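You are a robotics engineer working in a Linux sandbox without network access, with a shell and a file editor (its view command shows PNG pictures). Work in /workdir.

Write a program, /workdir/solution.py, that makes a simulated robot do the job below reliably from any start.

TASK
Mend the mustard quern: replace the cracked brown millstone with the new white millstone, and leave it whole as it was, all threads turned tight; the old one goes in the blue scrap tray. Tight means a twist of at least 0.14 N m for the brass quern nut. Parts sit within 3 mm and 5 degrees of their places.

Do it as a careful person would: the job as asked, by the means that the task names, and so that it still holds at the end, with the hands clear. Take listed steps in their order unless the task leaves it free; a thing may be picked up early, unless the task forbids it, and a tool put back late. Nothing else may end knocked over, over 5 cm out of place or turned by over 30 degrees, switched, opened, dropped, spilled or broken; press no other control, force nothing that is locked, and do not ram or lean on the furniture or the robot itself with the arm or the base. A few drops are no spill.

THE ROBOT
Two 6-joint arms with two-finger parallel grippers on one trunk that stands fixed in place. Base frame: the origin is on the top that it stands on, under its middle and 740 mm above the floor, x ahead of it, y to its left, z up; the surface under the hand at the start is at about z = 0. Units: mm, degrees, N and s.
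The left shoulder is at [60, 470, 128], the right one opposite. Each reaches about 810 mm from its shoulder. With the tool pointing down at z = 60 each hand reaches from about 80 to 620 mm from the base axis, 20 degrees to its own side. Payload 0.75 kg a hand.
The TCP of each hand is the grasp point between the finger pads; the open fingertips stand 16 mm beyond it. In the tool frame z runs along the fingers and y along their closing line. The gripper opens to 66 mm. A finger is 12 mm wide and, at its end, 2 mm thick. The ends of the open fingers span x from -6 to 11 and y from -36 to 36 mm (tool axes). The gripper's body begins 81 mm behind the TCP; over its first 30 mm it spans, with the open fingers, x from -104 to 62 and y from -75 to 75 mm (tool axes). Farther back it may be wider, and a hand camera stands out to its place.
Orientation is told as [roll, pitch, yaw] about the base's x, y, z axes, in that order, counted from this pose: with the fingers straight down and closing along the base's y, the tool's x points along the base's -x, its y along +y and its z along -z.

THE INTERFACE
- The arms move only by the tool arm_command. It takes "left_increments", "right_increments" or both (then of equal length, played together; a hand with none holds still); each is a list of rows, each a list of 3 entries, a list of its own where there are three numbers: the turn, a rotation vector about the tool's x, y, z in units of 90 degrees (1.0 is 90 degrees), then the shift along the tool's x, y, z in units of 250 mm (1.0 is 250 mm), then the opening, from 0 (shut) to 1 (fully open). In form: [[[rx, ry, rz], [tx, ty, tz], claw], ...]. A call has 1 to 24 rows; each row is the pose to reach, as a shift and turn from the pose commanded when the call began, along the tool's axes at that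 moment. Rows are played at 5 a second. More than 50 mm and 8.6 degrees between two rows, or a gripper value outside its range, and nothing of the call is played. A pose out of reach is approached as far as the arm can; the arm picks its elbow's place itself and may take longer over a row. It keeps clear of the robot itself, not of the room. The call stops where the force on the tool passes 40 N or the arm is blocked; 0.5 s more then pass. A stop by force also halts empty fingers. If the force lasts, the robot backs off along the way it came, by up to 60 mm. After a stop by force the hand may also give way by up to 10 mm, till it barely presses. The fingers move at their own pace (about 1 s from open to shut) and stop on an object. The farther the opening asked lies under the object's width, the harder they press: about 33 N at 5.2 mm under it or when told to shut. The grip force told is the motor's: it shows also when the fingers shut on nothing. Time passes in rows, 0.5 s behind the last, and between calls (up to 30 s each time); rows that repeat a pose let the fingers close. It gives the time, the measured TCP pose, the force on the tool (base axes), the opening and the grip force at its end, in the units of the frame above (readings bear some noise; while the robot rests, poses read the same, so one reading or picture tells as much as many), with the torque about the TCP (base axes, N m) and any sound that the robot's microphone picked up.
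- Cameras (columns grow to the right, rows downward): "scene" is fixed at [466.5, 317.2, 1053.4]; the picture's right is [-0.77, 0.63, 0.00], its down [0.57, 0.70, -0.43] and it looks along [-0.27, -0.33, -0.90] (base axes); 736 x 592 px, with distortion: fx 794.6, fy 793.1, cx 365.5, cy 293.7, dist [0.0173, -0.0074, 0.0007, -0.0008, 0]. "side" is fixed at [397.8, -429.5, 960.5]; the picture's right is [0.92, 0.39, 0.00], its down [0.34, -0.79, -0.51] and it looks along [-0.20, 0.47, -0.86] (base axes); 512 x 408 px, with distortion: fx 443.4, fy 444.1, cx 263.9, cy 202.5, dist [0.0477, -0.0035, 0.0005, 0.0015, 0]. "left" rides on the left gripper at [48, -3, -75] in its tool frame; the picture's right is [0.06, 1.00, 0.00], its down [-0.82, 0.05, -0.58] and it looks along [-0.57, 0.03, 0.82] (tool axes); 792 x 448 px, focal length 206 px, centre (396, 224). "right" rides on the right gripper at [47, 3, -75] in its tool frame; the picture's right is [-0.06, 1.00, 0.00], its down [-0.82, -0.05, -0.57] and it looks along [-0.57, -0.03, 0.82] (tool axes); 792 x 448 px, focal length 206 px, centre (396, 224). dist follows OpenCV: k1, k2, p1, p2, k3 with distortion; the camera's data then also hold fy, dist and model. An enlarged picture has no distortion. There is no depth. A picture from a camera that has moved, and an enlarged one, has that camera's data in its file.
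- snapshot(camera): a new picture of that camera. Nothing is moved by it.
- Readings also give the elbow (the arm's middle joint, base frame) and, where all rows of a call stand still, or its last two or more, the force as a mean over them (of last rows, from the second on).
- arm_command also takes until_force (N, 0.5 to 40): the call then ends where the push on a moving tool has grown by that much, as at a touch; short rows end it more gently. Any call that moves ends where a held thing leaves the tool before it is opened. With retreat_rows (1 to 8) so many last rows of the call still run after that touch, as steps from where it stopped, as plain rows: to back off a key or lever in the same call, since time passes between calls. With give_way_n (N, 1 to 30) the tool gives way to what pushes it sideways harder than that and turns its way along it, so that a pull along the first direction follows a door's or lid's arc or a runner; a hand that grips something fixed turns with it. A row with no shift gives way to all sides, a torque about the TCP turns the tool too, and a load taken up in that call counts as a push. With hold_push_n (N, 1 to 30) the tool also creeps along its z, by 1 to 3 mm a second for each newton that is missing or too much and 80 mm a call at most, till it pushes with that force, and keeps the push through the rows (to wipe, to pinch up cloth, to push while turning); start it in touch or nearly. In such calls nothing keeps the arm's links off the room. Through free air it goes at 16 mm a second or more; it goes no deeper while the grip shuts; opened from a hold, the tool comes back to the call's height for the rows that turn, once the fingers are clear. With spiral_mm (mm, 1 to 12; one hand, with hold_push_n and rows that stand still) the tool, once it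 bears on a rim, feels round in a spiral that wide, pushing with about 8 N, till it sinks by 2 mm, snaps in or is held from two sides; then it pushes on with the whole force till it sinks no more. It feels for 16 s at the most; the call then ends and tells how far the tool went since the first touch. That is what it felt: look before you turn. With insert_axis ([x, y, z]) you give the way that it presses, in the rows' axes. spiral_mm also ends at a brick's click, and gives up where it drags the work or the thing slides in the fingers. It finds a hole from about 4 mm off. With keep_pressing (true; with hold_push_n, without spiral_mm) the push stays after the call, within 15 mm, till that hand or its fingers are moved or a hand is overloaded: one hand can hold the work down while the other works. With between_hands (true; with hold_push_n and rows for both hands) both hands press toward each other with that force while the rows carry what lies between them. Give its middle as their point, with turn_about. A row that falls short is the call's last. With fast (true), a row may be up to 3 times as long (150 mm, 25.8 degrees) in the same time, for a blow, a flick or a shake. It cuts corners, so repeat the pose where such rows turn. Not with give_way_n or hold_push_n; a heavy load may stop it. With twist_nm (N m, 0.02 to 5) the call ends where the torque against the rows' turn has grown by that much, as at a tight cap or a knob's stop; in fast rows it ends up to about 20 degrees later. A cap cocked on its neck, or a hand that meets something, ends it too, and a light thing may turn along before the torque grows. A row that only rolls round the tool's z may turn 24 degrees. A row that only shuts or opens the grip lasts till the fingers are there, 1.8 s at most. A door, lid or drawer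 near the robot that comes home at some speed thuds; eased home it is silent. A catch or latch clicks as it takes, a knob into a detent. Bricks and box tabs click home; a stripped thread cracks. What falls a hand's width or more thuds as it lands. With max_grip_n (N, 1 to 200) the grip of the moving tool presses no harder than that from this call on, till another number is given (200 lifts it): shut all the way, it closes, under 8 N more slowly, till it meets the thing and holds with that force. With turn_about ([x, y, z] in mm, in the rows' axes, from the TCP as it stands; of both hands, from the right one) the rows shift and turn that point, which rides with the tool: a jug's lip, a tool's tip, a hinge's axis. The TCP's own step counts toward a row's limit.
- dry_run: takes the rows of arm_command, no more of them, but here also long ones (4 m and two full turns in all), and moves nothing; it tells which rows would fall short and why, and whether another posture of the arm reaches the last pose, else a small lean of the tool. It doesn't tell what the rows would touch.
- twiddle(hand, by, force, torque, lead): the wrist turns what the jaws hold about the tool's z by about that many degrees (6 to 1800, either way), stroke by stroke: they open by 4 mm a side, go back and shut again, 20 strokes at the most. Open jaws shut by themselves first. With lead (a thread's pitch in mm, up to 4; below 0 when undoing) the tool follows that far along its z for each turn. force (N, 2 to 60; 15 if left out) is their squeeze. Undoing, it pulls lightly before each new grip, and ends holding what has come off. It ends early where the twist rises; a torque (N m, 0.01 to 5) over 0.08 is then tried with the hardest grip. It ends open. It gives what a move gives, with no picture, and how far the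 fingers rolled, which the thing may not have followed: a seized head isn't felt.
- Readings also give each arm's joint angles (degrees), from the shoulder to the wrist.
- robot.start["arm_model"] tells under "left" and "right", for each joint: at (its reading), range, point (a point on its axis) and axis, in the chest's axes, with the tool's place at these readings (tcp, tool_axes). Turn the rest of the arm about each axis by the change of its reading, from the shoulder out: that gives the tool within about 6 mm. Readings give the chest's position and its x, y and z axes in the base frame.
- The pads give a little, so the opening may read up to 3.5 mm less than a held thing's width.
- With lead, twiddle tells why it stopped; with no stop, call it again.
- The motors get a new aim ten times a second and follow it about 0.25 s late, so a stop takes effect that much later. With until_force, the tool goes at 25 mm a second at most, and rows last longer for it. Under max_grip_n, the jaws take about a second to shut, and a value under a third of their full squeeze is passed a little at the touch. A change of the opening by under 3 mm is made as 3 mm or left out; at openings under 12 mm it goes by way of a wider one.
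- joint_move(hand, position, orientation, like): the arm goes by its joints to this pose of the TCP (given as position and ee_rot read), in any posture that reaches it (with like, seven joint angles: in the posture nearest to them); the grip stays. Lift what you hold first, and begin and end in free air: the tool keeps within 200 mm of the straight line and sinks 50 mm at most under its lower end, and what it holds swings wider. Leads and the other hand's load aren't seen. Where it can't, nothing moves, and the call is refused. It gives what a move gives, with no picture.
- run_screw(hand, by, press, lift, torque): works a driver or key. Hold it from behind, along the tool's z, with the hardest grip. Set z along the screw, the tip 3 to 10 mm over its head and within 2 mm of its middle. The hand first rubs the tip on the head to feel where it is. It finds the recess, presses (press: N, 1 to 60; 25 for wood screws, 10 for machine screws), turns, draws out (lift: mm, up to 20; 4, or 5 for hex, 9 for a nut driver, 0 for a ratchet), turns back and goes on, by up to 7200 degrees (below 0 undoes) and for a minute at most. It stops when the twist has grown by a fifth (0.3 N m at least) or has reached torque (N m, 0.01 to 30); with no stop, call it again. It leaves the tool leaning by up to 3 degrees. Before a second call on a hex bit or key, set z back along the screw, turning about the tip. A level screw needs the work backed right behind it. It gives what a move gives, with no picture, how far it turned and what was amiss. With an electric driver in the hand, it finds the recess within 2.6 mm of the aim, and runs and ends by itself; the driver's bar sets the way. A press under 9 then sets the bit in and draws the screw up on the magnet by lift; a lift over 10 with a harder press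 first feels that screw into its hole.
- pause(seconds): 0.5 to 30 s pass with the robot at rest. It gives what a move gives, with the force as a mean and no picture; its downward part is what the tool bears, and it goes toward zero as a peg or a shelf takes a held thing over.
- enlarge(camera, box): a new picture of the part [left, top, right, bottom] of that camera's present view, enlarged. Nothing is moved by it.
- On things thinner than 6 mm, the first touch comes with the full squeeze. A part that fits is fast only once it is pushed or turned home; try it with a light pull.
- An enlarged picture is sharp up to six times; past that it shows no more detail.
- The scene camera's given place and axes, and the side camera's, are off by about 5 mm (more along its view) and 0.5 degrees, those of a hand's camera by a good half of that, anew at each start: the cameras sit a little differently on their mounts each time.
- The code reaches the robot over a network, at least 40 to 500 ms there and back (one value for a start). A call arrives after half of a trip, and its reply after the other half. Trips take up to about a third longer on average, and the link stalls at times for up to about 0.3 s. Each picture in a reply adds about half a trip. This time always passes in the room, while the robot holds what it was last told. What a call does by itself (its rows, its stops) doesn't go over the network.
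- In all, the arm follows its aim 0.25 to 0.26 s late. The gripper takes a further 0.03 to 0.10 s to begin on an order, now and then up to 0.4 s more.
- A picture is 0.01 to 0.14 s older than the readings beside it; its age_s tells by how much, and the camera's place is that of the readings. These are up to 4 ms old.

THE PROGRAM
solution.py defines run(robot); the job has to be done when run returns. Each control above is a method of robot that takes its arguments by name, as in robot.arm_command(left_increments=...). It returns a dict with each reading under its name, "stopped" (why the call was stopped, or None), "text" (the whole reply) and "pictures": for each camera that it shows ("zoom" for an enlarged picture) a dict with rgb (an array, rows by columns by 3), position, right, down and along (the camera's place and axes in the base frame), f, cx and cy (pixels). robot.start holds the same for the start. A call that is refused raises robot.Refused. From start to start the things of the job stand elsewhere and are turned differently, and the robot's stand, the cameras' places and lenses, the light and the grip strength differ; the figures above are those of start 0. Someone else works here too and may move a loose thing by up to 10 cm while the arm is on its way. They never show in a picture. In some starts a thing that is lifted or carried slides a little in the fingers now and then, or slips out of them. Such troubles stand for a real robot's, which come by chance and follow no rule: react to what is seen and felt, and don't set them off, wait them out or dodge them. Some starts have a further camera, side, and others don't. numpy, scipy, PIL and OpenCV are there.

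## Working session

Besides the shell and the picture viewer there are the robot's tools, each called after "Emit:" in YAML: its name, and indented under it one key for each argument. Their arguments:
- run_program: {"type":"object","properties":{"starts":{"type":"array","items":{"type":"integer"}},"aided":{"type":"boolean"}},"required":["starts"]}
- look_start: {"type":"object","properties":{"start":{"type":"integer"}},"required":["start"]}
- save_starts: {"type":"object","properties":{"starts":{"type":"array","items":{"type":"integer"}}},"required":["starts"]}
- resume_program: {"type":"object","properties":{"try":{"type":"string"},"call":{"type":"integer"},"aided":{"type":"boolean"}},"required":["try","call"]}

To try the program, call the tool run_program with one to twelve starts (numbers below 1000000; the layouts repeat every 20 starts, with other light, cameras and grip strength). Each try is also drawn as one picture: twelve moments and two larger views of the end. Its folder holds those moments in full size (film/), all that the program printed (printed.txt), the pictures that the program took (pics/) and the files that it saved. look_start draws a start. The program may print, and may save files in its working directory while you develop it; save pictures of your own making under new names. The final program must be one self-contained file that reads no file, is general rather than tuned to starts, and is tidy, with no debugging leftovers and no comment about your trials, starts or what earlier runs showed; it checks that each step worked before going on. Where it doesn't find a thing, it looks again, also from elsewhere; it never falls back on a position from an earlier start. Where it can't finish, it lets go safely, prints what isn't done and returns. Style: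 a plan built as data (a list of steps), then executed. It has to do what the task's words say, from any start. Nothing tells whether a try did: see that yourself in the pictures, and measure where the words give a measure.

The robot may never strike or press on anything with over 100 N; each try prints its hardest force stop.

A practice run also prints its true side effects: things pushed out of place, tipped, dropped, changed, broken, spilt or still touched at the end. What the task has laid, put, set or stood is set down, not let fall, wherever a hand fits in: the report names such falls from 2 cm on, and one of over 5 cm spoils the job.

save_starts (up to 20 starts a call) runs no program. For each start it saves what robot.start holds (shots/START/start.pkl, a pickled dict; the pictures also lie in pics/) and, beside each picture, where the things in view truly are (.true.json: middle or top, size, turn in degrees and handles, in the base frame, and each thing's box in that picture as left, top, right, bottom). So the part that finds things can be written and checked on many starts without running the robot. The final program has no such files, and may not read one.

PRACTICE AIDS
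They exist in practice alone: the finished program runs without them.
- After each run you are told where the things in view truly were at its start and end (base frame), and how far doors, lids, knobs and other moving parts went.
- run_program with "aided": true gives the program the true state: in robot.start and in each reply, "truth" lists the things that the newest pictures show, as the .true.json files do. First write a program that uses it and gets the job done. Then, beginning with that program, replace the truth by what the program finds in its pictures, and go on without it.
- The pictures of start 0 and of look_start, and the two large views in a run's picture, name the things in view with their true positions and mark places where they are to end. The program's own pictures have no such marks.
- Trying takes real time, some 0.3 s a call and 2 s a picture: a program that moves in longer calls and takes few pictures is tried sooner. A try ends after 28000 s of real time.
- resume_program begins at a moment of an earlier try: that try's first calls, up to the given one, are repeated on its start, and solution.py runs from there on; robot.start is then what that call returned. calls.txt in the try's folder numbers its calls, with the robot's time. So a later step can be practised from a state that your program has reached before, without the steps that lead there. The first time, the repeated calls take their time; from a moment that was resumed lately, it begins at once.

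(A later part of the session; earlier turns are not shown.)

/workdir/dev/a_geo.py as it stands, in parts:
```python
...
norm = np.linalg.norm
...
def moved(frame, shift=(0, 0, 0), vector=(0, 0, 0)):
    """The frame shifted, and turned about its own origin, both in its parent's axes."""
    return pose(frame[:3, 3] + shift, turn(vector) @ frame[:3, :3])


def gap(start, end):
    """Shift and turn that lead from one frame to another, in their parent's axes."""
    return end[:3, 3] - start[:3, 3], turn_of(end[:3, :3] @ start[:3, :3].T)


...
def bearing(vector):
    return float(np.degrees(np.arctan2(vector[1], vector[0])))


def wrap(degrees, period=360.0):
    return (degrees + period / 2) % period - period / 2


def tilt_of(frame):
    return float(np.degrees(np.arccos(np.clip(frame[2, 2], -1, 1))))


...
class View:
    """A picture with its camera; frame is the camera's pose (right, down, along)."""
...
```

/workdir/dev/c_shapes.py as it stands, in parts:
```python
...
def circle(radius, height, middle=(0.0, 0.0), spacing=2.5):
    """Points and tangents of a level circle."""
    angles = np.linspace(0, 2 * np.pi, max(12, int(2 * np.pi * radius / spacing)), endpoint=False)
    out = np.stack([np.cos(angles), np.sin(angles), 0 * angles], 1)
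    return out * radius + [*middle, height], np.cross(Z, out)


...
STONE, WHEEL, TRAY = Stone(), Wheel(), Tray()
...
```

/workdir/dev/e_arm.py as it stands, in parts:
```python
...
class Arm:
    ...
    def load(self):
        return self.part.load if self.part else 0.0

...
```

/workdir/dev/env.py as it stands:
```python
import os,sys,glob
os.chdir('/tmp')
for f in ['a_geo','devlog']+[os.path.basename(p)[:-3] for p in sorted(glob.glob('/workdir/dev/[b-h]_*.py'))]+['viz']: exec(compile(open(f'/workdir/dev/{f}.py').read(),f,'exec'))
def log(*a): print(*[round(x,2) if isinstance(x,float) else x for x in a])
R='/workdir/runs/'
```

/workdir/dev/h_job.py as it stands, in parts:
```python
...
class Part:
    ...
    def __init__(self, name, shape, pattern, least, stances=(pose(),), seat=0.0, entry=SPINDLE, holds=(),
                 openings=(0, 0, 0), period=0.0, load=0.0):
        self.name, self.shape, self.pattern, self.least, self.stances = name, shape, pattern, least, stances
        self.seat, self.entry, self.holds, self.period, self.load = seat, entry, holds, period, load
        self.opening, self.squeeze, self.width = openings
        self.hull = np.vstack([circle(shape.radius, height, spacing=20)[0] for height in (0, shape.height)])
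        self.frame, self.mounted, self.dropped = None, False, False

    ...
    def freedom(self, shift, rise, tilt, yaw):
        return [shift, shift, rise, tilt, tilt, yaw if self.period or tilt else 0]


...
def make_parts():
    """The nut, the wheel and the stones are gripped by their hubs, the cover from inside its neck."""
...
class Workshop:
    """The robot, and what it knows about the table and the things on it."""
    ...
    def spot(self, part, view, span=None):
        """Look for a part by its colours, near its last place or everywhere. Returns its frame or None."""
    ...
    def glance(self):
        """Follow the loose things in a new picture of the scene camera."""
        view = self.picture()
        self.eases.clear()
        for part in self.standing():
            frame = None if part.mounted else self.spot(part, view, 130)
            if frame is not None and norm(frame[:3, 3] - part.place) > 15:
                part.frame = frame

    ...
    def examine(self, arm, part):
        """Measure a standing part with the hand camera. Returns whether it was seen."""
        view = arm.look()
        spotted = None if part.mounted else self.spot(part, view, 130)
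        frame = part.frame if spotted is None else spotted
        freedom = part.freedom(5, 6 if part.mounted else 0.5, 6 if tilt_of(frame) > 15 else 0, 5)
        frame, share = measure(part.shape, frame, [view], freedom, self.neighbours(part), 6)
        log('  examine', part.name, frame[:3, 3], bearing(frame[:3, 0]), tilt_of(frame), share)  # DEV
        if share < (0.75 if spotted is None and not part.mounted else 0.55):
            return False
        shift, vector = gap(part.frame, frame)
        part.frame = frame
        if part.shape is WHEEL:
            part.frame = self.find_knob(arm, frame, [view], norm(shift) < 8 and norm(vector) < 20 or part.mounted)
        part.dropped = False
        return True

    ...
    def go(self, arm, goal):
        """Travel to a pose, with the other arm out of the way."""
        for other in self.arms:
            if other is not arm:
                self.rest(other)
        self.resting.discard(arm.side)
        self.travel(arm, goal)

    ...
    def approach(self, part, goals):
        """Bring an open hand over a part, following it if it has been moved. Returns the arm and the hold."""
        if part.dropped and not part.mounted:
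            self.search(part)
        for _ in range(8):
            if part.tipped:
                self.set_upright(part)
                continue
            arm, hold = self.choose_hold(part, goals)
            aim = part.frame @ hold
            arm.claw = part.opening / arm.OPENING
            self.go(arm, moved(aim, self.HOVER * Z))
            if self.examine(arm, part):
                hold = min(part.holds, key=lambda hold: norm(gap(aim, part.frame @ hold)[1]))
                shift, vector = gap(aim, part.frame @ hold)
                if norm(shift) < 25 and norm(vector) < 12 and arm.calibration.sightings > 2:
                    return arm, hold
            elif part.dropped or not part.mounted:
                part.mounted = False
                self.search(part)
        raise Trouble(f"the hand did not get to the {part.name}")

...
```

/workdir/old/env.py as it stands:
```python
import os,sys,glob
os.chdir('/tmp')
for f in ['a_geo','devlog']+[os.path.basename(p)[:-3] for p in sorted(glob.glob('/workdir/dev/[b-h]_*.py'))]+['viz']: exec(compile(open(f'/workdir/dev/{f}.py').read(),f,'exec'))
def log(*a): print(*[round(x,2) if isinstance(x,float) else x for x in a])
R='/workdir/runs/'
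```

```bash
cd /workdir; python3 - <<'E'
def sub(p,a,b,n=1):
    s=open(p).read(); assert s.count(a)>=1,(p,a); open(p,'w').write(s.replace(a,b) if n==0 else s.replace(a,b,n))
p='/workdir/dev/h_job.py'
sub(p,'''        self.hull = np.vstack([circle(shape.radius, height, spacing=20)[0] for height in (0, shape.height)])
''','''        self.hull = np.vstack([(0, 0, 0), *(circle(shape.radius, height, spacing=20)[0] for height in (0, shape.height))])
''')
sub(p,'norm(shift) < 8 and norm(vector) < 20 or part.mounted)','not part.dropped and norm(shift) < 8 and norm(vector) < 20)')
sub(p,'''        freedom = part.freedom(5, 6 if part.mounted else 0.5, 6 if tilt_of(frame) > 15 else 0, 5)
''','''        freedom = part.freedom(5, 5 if part.mounted or part.shape is STONE else 0.5, 6 if tilt_of(frame) > 15 else 0, 5)
''')
sub(p,'- part.place) > 15:\n                part.frame','- part.place) > 8:\n                part.frame')
sub(p,'''            aim = part.frame @ hold
            arm.claw = part.opening / arm.OPENING
            self.go(arm, moved(aim, self.HOVER * Z))
            if self.examine(arm, part):
                hold = min(part.holds, key=lambda hold: norm(gap(aim, part.frame @ hold)[1]))
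                shift, vector = gap(aim, part.frame @ hold)
''','''            arm.claw = part.opening / arm.OPENING
            self.go(arm, moved(part.frame @ hold, self.HOVER * Z))
            if self.examine(arm, part):
                hold = min(part.holds, key=lambda hold: norm(gap(arm.tool, part.frame @ hold)[1]))
                shift, vector = gap(arm.tool, moved(part.frame @ hold, self.HOVER * Z))
''')
E
cat > /tmp/t5.py <<'E'
exec(open('/workdir/dev/env.py').read())
import pickle,json,re,time
P=make_parts();P['wheel'].mounted=True
class W: spot=Workshop.spot
def log(*a): global last; last=a
t0=time.time()
for s in range(20):
    st=pickle.load(open(f'/workdir/shots/{s}/start.pkl','rb'));out=[]
    for cam in ('scene','side'):
        if cam not in st['pictures']: continue
        v=View(st['pictures'][cam]);T={t['name'][:3]:t for t in json.load(open(glob.glob(f'/workdir/shots/{s}/pics/*{cam}.true.json')[0]))['things']}
        for k,n in (('wheel','red'),('new stone','new'),('tray','blu')):
            f=W().spot(P[k],v)
            e=None if f is None or n not in T else (f[:2,3]-T[n]['centre'][:2]).round().astype(int)
            out.append(f"{n}{e}{last[-1]:.2f}"+(' y%d'%wrap(bearing(f[:3,0])-T[n]['yaw'],180) if n=='blu' and e is not None else ''))
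    print(s,*out)
print(time.time()-t0)
E
python3 /tmp/t5.py
```

```text
0 red[ 9 -4]0.70 new[12 -1]0.99 bluNone0.98 red[1 8]0.61 new[5 4]0.75 bluNone0.92
1 red[-9  6]0.52 new[-9  6]1.00 blu[-10   7]0.81 y0 red[-2 -4]0.51 new[ 3 -6]0.95 blu[-4 -1]0.81 y-1
2 red[ 1 -3]0.65 new[ 1 -6]1.00 blu[ 1 -3]1.00 y0 red[ 0 -2]0.62 new[ 0 -2]0.95 blu[-1  0]0.76 y0
3 red[4 4]0.70 new[3 5]1.00 blu[5 4]0.92 y0 red[4 4]0.37 new[3 6]0.98 blu[2 7]0.73 y0
4 red[1 6]0.71 new[5 8]1.00 bluNone0.96 red[ 0 -2]0.67 new[2 0]1.00 bluNone0.91
5 red[-3 -8]0.60 new[-2 -7]1.00 blu[ 3 -6]0.78 y0 red[ 1 -3]0.55 new[-1 -1]1.00 blu[ 1 -5]0.86 y0
6 red[-9 -4]0.71 new[-11  -2]0.99 blu[-8 -3]1.00 y0 red[0 6]0.67 new[3 5]1.00 blu[1 8]0.75 y0
7 red[2 8]0.71 new[ 5 10]1.00 blu[ 0 12]0.91 y0 red[1 3]0.56 new[1 5]0.99 blu[-1  6]0.89 y0
8 red[0 0]0.68 new[ 0 -2]1.00 blu[-1 -1]0.84 y0 red[-2 -5]0.36 new[-5 -6]0.99 blu[-3 -7]0.81 y0
9 red[-7 -6]0.70 new[-13  -5]0.96 blu[-7 -7]1.00 y0 red[-3  2]0.58 new[-5  3]1.00 blu[-6  5]0.88 y0
10 red[  2 -11]0.64 new[  1 -10]1.00 blu[  0 -13]0.94 y0 red[0 5]0.54 new[-2  6]1.00 blu[-5  3]0.82 y0
11 red[10 -1]0.69 new[10 -2]1.00 blu[ 9 -2]1.00 y0 red[-3  8]0.52 new[-1  6]0.97 blu[-12   5]0.73 y-24
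12 red[ 0 -3]0.66 new[ 0 -1]1.00 blu[-13   1]0.66 y-89 red[-10   2]0.57 new[-7  7]0.58 blu[-9  6]0.87 y0
13 red[-3 -8]0.65 new[  1 -14]0.71 blu[-2 -3]0.93 y0 redNone0.34 new[7 1]1.00 blu[ 7 -2]0.89 y0
14 red[-11  -8]0.68 new[-13  -8]1.00 blu[-12 -10]1.00 y0 red[11 -5]0.52 new[ 9 -3]0.99 blu[13 18]0.76 y0
15 red[ 1 13]0.71 new[ 0 12]1.00 blu[ 4 14]0.76 y0 red[5 3]0.64 new[4 4]0.99 blu[-7 28]0.78 y0
16 red[1 2]0.72 new[4 3]0.99 bluNone0.32 red[-6  4]0.43 new[-6  7]0.99 blu[-10   6]0.97 y0
17 red[ 4 -7]0.73 new[ 3 -5]1.00 bluNone0.97 red[4 7]0.65 new[ 6 11]0.99 bluNone0.89
18 red[ 6 -2]0.66 new[ 4 -2]0.99 blu[ 7 -4]0.97 y0 redNone0.27 new[-11  -1]0.99 blu[-9 22]0.73 y0
19 red[0 9]0.64 new[-1  8]1.00 blu[ 4 10]0.97 y0 red[9 5]0.55 new[6 4]1.00 blu[8 2]0.79 y0
75.9208836555481
```

```bash
cd /workdir; ls; ls dev runs | head -80; wc -l dev/*.py; df -h . | tail -1
```

```text
__pycache__
build.sh
dev
ev.py
lg.sh
mont.py
mv.py
old
pics
runs
shots
solution.py
start0
sv.py
dev:
a_geo.py
b_table.py
base0.py
c_shapes.py
d_kin.py
devlog.py
e1.py
e2.py
e_arm.py
env.py
f_find.py
fallback_v1.py.txt
g_room.py
h_job.py
resume.txt
viz.py
x3.py
x4.py
x5.py
x6.py
x7.py
x8.py
z_plan.py

runs:
002_start14
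003_start0
004_start0
004_start2
004_start26
005_start0
006_start0
007_start0
007_start2
008_start0
009_start0
010_start0
011_start0
012_start0
013_start0
014_start0
014_start1
015_start0
016_start0
017_start0
018_start0
019_start0
020_start0
021_start1
021_start2
021_start3
021_start4
021_start5
021_start6
022_start10
022_start11
022_start12
022_start13
022_start14
022_start15
022_start16
022_start17
022_start18
022_start7
022_start8
022_start9
023_start47
024_start19
024_start20
024_start21
024_start22
024_start23
024_start24
   143 dev/a_geo.py
   127 dev/b_table.py
    29 dev/base0.py
   263 dev/c_shapes.py
   117 dev/d_kin.py
    72 dev/devlog.py
    17 dev/e1.py
    29 dev/e2.py
   224 dev/e_arm.py
     5 dev/env.py
   169 dev/f_find.py
   101 dev/g_room.py
   721 dev/h_job.py
    37 dev/viz.py
    11 dev/x3.py
    33 dev/x4.py
    35 dev/x5.py
    32 dev/x6.py
    47 dev/x7.py
    16 dev/x8.py
    53 dev/z_plan.py
  2281 total
/dev/vda        252G  4.2G   77G   6% /
```

```bash
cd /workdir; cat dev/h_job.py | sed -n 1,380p
```

```text
# ---------------------------------------------------------------- the parts

SPINDLE, THREAD, PITCH, TWIST = 136.0, 133.5, 1.25, 0.25
REACH = np.array([-150.0, -480.0]), np.array([540.0, 480.0])
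SLIDES = [pose(), pose(6 * Z), *(pose(10 * Z, turn(angle * Y)) @ pose(-10 * Z) for angle in (-9, 9))]


class Part:
    """A loose thing: what it looks like, how it is held, and where it is.

    least: the fit of its pattern from which it counts as found; stances: the frames in which it may rest on the table;
    seat: the height of its foot on the quern; entry: the height of its foot where it meets what guides it there;
    holds: tool poses in its own frame; openings: of the fingers to come, to hold, and as read while holding;
    period: the turn after which it looks the same; load: its weight, in millstones.
    """

    def __init__(self, name, shape, pattern, least, stances=(pose(),), seat=0.0, entry=SPINDLE, holds=(),
                 openings=(0, 0, 0), period=0.0, load=0.0):
        self.name, self.shape, self.pattern, self.least, self.stances = name, shape, pattern, least, stances
        self.seat, self.entry, self.holds, self.period, self.load = seat, entry, holds, period, load
        self.opening, self.squeeze, self.width = openings
        self.hull = np.vstack([(0, 0, 0), *(circle(shape.radius, height, spacing=20)[0] for height in (0, shape.height))])
        self.frame, self.mounted, self.dropped = None, False, False

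    @property
    def place(self):
        return self.frame[:3, 3]

    @property
    def yaw(self):
        return bearing(self.frame[:3, 0])

    @property
    def tipped(self):
        return tilt_of(self.frame) > 15

    @property
    def post(self):
        points = carry(self.frame, self.hull)
        middle = points[:, :2].mean(0)
        return (*middle, norm(points[:, :2] - middle, axis=1).max(), points[:, 2].max())

    def freedom(self, shift, rise, tilt, yaw):
        return [shift, shift, rise, tilt, tilt, yaw if self.period or tilt else 0]


def holds_from_above(height, yaws=range(0, 360, 15), offset=0.0, lean=0.0):
    """Tool poses round a part's axis, which passes the offset along the tool's x; a lean adds to the reach."""
    return [pointing_down(Z * height, yaw) @ pose(axes=turn(-lean * Y)) @ pose(-offset * X) for yaw in yaws]


def make_parts():
    """The nut, the wheel and the stones are gripped by their hubs, the cover from inside its neck."""
    stone = dict(seat=48, openings=(48, 0, 27), period=60, load=1,
                 holds=holds_from_above(44.5, offset=2.5) + holds_from_above(46.5, offset=-0.7, lean=25))
    return {
        "nut": Part("brass nut", NUT, NUT_PATTERN, 0.55, seat=126, holds=holds_from_above(18.5), openings=(40, 0, 26),
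                    load=0.1),
        "wheel": Part("hand wheel", WHEEL, WHEEL_PATTERN, 0.35, [pose(), *TIPPED], seat=90,
                      holds=holds_from_above(35, (60, 180, 300), -2), openings=(44, 0, 27.5), period=360, load=0.3),
        "cover": Part("cover", COVER, COVER_PATTERN, 0.55, seat=35, entry=74, holds=holds_from_above(72, offset=2.5),
                      openings=(15, 66, 24.5), load=0.35),
        "old stone": Part("cracked millstone", STONE, BROWN_PATTERN, 0.55, **stone),
        "new stone": Part("white millstone", STONE, WHITE_PATTERN, 0.55, **stone),
        "tray": Part("scrap tray", TRAY, TRAY_PATTERN, 0.45, [upright((0, 0, 0), yaw) for yaw in range(0, 180, 12)],
                     period=180),
    }


# ---------------------------------------------------------------- the workshop

class Workshop:
    """The robot, and what it knows about the table and the things on it."""

    HOVER, TURNING = 50.0, 36.0
    GENTLY = 2.2

    def __init__(self, robot):
        self.robot, self.table, self.parts = robot, TableMap(), make_parts()
        self.arms = [Arm(robot, side, self.table) for side in ("left", "right")]
        self.room = Room(self.arms)
        self.scene = self.bare = self.quern = None
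        self.yaws, self.resting, self.eases = {}, set(), {}

    # ---- what is where

    def holder(self, part):
        return next((arm for arm in self.arms if arm.part is part), None)

    def standing(self, but=None):
        return [part for part in self.parts.values() if part is not but and part.frame is not None and not self.holder(part)]

    def on_quern(self, height, yaw=0.0):
        return upright(self.quern[:3, 3] + height * Z, yaw)

    def height_of(self, frame):
        return frame[2, 3] - self.quern[2, 3]

    def off_axis(self, frame):
        return norm(frame[:2, 3] - self.quern[:2, 3])

    def seats_of(self, part):
        """The frames in which a part sits on the quern as it did."""
        return [self.on_quern(part.seat, self.yaws.get(part.shape, 0.0) + extra)
                for extra in np.arange(0, 360, 45 if part.shape is NUT else part.period or 360)]

    def posts(self, work=None):
        """The things on the table as posts, but for those at the place where a hand is to work.

        Till the table has been seen, anything may stand anywhere.
        """
        if self.bare is None:
            return [(0, 0, 2000, Leaflet.HEIGHT)]
        posts = [part.post for part in self.standing()]
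        if self.quern is not None:
            posts += [(*self.quern[:2, 3], radius, top) for radius, top in ((82, 35), (105, 28), (51, 48), (5, SPINDLE))]
        return [post for post in posts if work is None or norm(work[:2, 3] - post[:2]) > post[2]]

    def neighbours(self, part):
        """The shapes that may hide some of a part."""
        near = [(other.shape, other.frame) for other in self.standing(part) if norm(other.place - part.place) < 170]
        return near + [(BASE, self.quern)]

    # ---- looking

    def picture(self, camera="scene", box=None):
        """A picture of a fixed camera, or a part of it, with what the arms hide marked."""
        if box is None:
            view = View(self.robot.snapshot(camera=camera)["pictures"][camera])
        else:
            view = View(self.robot.enlarge(camera=camera, box=box)["pictures"]["zoom"])
        for arm in self.arms:
            joints, cube = arm.chain.solve(arm.angles)[1], block(*[(-36, 36)] * 3)
            for link in ((1, 2), (2, 4), (4, 5)):
                view.hide((joints[link, None] + cube).reshape(-1, 3))
            for points in (HAND[HAND[:, 0] > -26], HAND[HAND[:, 0] < -26]):
                view.hide(carry(arm.tool, points))
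            if arm.part:
                view.hide(carry(arm.held, arm.part.hull))
        keep_view(view)  # DEV
        return view

    def spot(self, part, view, span=None):
        """Look for a part by its colours, near its last place or everywhere. Returns its frame or None."""
        low, high = REACH if span is None else (part.place[:2] - span, part.place[:2] + span)
        frame, fit = find_pattern(view, part.pattern, [pose(part.seat * Z)] if part.mounted else part.stances, low, high)
        log('  spot', part.name, frame[:3, 3], tilt_of(frame), fit)  # DEV
        if fit < part.least:
            return None
        if part.shape is TRAY:
            return fit_outline(TRAY, frame, [view], part.freedom(6, 0, 0, 7), reach=8)[0]
        if part.frame is None or part.tipped or tilt_of(frame):
            return frame
        return upright(frame[:3, 3], part.yaw)

    def glance(self):
        """Follow the loose things in a new picture of the scene camera."""
        view = self.picture()
        self.eases.clear()
        for part in self.standing():
            frame = None if part.mounted else self.spot(part, view, 130)
            if frame is not None and norm(frame[:3, 3] - part.place) > 8:
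                part.frame = frame

    def lookouts(self):
        """Pictures of the whole table: from the fixed cameras with the arms aside, then from the hands."""
        self.withdraw()
        for camera in ("scene", "side"):
            if camera in self.robot.start["pictures"]:
                yield self.picture(camera)
        for x, y, yaw in ((290, 280, 0), (220, 130, 70), (90, 260, -60), (330, 400, 120), (60, 240, 110)):
            for arm in self.arms:
                with suppress(Trouble):
                    self.go(arm, pointing_down([x, arm.sign * y, 250], bearing([x - 60, arm.sign * (y - 470)]) + arm.sign * yaw))
                    yield arm.look()

    def search(self, part):
        """Find a part that is not where it was."""
        for view in self.lookouts():
            frame = self.spot(part, view)
            if frame is not None:
                part.frame = frame
                return
        raise Trouble(f"the {part.name} is nowhere to be seen")

    def find_knob(self, arm, frame, views, known):
        """A wheel's frame turned to the spoke that bears the knob; while that is in doubt, the hand looks again."""
        sense = np.sign(arm.angles[5] or 1)
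        for _ in range(3):
            signs = knob_signs(views, frame) + [0.6 * known, 0, 0]
            log('  knob', signs)  # DEV
            if np.diff(np.sort(signs))[-1] > 0.4:
                break
            with suppress(Trouble):
                self.go(arm, moved(arm.tool, vector=50 * sense * Z))
            views = views + [arm.look()]
        return frame @ upright((0, 0, 0), 120 * np.argmax(signs))

    def examine(self, arm, part):
        """Measure a standing part with the hand camera. Returns whether it was seen."""
        view = arm.look()
        spotted = None if part.mounted else self.spot(part, view, 130)
        frame = part.frame if spotted is None else spotted
        freedom = part.freedom(5, 5 if part.mounted or part.shape is STONE else 0.5, 6 if tilt_of(frame) > 15 else 0, 5)
        frame, share = measure(part.shape, frame, [view], freedom, self.neighbours(part), 6)
        log('  examine', part.name, frame[:3, 3], bearing(frame[:3, 0]), tilt_of(frame), share)  # DEV
        if share < (0.75 if spotted is None and not part.mounted else 0.55):
            return False
        shift, vector = gap(part.frame, frame)
        part.frame = frame
        if part.shape is WHEEL:
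            part.frame = self.find_knob(arm, frame, [view], not part.dropped and norm(shift) < 8 and norm(vector) < 20)
        part.dropped = False
        return True

    # ---- getting about

    def rest(self, arm):
        if arm.side not in self.resting:
            self.travel(arm, arm.home)
            self.resting.add(arm.side)

    def go(self, arm, goal):
        """Travel to a pose, with the other arm out of the way."""
        for other in self.arms:
            if other is not arm:
                self.rest(other)
        self.resting.discard(arm.side)
        self.travel(arm, goal)

    def travel(self, arm, goal):
        self.eases.clear()
        arrived = arm.follow(self.room.route(arm, goal, self.posts()))
        self.check_grip(arm)
        if not arrived:
            raise Trouble(f"the {arm.side} arm was stopped on its way")

    def rise_from(self, frame):
        """How far a part has to be lifted from a place before it is free."""
        return max(self.HOVER, SPINDLE + 15 - self.height_of(frame)) if self.off_axis(frame) < 10 else self.HOVER

    def ease(self, arm, frame, hold):
        key = (arm.side, *np.round(frame @ hold, 2).ravel())
        if key not in self.eases:
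            self.eases[key] = self.room.ease(arm, frame @ hold, self.rise_from(frame), self.posts(frame))
        return self.eases[key]

    def easiest(self, arms, frames, holds):
        """The easiest of some arms, frames of a part and holds on it, as (ease, arm, frame, hold); None if none will do."""
        found = [(self.ease(arm, frame, hold), arm, frame, hold) for arm in arms for frame in frames for hold in holds]
        return max((entry for entry in found if entry[0] is not None), key=lambda entry: entry[0], default=None)

    # ---- picking up

    def check_grip(self, arm):
        part = arm.part
        if part and abs(arm.width - part.width) > 5:
            part.mounted, part.dropped = self.off_axis(arm.held) < 6, True
            place = self.on_quern(part.seat)[:3, 3] if part.mounted else arm.held[:3, 3] * [1, 1, 0]
            part.frame, arm.part = upright(place, bearing(arm.held[:3, 0])), None
            arm.grip(part.opening)
            raise Trouble(f"the {part.name} slipped out of the fingers")

    def measure_in_hand(self, arm):
        """See how the part sits in the fingers, where it may have slid or swung. Returns whether it was seen."""
        self.check_grip(arm)
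        part, views, best = arm.part, [arm.look()], 0.55
        if part.shape is NUT:
            f, s = measure(part.shape, arm.held, views, [3, 3, 4, 4, 4, 0], reach=5); log('  low res', (inverse(arm.tool) @ f)[:3, 3], tilt_of(f), s)  # DEV
            views.append(arm.close_up(views[0], carry(arm.held, part.hull)))
        for in_hand in [change @ arm.in_hand for change in SLIDES]:
            frame, share = measure(part.shape, arm.tool @ in_hand, views[-1:], [3, 3, 4, 4, 4, 4 if part.period else 0], reach=5)
            log('  in hand', part.name, (inverse(arm.tool) @ frame)[:3, 3], turn_of(frame @ inverse(upright((0, 0, 0), bearing(frame[:3, 0])))), share)  # DEV
            if share > best:
                arm.in_hand, best = inverse(arm.tool) @ frame, share
            if best > 0.78:
                break
        return best > 0.55

    def takers(self, part, goals):
        """The arms and holds with which a part can be put at one of the goals, as easiest() gives them."""
        holds = part.holds[::2] if len(part.holds) > 3 else part.holds
        return [entry for entry in (self.easiest([arm], goals, [hold]) for arm in self.arms for hold in holds) if entry]

    def choose_hold(self, part, goals):
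        """The arm and hold for picking a part up, if possible such that it can go straight to a goal."""
        both = [(self.ease(arm, part.frame, hold), there, arm, hold) for there, arm, _, hold in self.takers(part, goals)]
        found = [(here + there, arm, hold) for here, there, arm, hold in both if here is not None]
        if found:
            return max(found, key=lambda entry: entry[0] + 15 * (entry[1].side not in self.resting))[1:]
        entry = self.easiest(self.arms, [part.frame], part.holds)
        if entry is None:
            raise Trouble(f"no hand can get at the {part.name}")
        return entry[1], entry[3]

    def set_upright(self, wheel):
        """Right a wheel that has tipped onto its rim: the shut fingers draw its raised side outward."""
        def fingers_in_rim():
            low = unit(wheel.frame[:3, 2] * [1, 1, 0])
            raised = bearing(-low @ wheel.frame[:3, :3])
            angle = max(raised + np.arange(-35, 36, 5),
                        key=lambda angle: min(abs(wrap(angle, 120)), abs(wrap(angle)) - 15, 35) - 0.3 * abs(angle - raised))
            return upright(carry(wheel.frame, WHEEL.RIM * heading(angle) + WHEEL.LEVEL * Z) + 15 * low + 4 * Z, bearing(low))

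        entry = self.easiest(self.arms, [fingers_in_rim()], holds_from_above(0, offset=4))
        if entry is None:
            raise Trouble("no hand can get at the tipped wheel")
        _, arm, start, hold = entry
        arm.claw = wheel.opening / arm.OPENING
        self.go(arm, moved(start, 62 * Z) @ hold)
        if not self.examine(arm, wheel):
            return self.search(wheel)
        if not wheel.tipped or norm(gap(start, fingers_in_rim())[0]) > 30:
            return
        start = fingers_in_rim()
        hold = inverse(start) @ pointing_down(start[:3, 3], bearing(-arm.tool[:3, 0])) @ pose(-4 * X)
        arm.grip(0)
        arm.settle(moved(start, 28 * Z) @ hold, 1.5)
        end = upright([*carry(start, -33 * X)[:2], 54], bearing(start[:3, 0]))
        for frame in (start, between(start, end, 0.5) @ pose(-2 * Z), end, moved(end, 60 * Z)):
            arm.move(frame @ hold, step=4, learn=False)
            tell(arm, 'righting'); truth(self.robot, only='wheel')  # DEV
        wheel.frame = upright(wheel.place * [1, 1, 0], wheel.yaw)

    def approach(self, part, goals):
        """Bring an open hand over a part, following it if it has been moved. Returns the arm and the hold."""
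        if part.dropped and not part.mounted:
            self.search(part)
        for _ in range(8):
            if part.tipped:
                self.set_upright(part)
                continue
            arm, hold = self.choose_hold(part, goals)
            arm.claw = part.opening / arm.OPENING
            self.go(arm, moved(part.frame @ hold, self.HOVER * Z))
            if self.examine(arm, part):
                hold = min(part.holds, key=lambda hold: norm(gap(arm.tool, part.frame @ hold)[1]))
                shift, vector = gap(arm.tool, moved(part.frame @ hold, self.HOVER * Z))
                if norm(shift) < 25 and norm(vector) < 12 and arm.calibration.sightings > 2:
                    return arm, hold
            elif part.dropped or not part.mounted:
                part.mounted = False
                self.search(part)
        raise Trouble(f"the hand did not get to the {part.name}")

    def reach_for(self, arm, part, hold):
        """Lower the open fingers round a part, and see that it is still there."""
        for height, tolerance, step in ((20, 1.5, 16), (0, 1.0, 6)):
            before = part.frame
            if not arm.settle(moved(part.frame @ hold, height * Z), tolerance, 2, step=step):
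                raise Trouble(f"the hand met something at the {part.name}")
            frame, share = fit_outline(part.shape, before, [arm.look(height > 0)], part.freedom(2, 0.5, 0, 3),
                                       self.neighbours(part))
            log('  reach', part.name, frame[:3, 3], share)  # DEV
            if share < 0.55 or norm(gap(before, frame)[0]) > 3.5:
                raise Trouble(f"the {part.name} has been moved")
            part.frame = frame

    def lift(self, arm, part):
        """Lift the part that the fingers have shut on till it is free."""
        arm.part, arm.in_hand = part, inverse(arm.tool) @ part.frame
        rise, part.mounted = self.rise_from(part.frame) if part.mounted else 30, False
        lifted = arm.move(moved(arm.tool, rise * Z), step=14)
        self.check_grip(arm)
        if not lifted or not self.measure_in_hand(arm):
            raise Trouble(f"the {part.name} did not come up as it should")

    def pick(self, part, goals):
        arm, hold = self.approach(part, goals)
        self.reach_for(arm, part, hold)
        arm.grip(part.squeeze)
        tell(arm, 'gripped'); truth(self.robot)  # DEV
        if abs(arm.width - part.width) > 4:
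            arm.grip(part.opening)
            raise Trouble(f"the fingers missed the {part.name}")
        self.lift(arm, part)
        return arm
```

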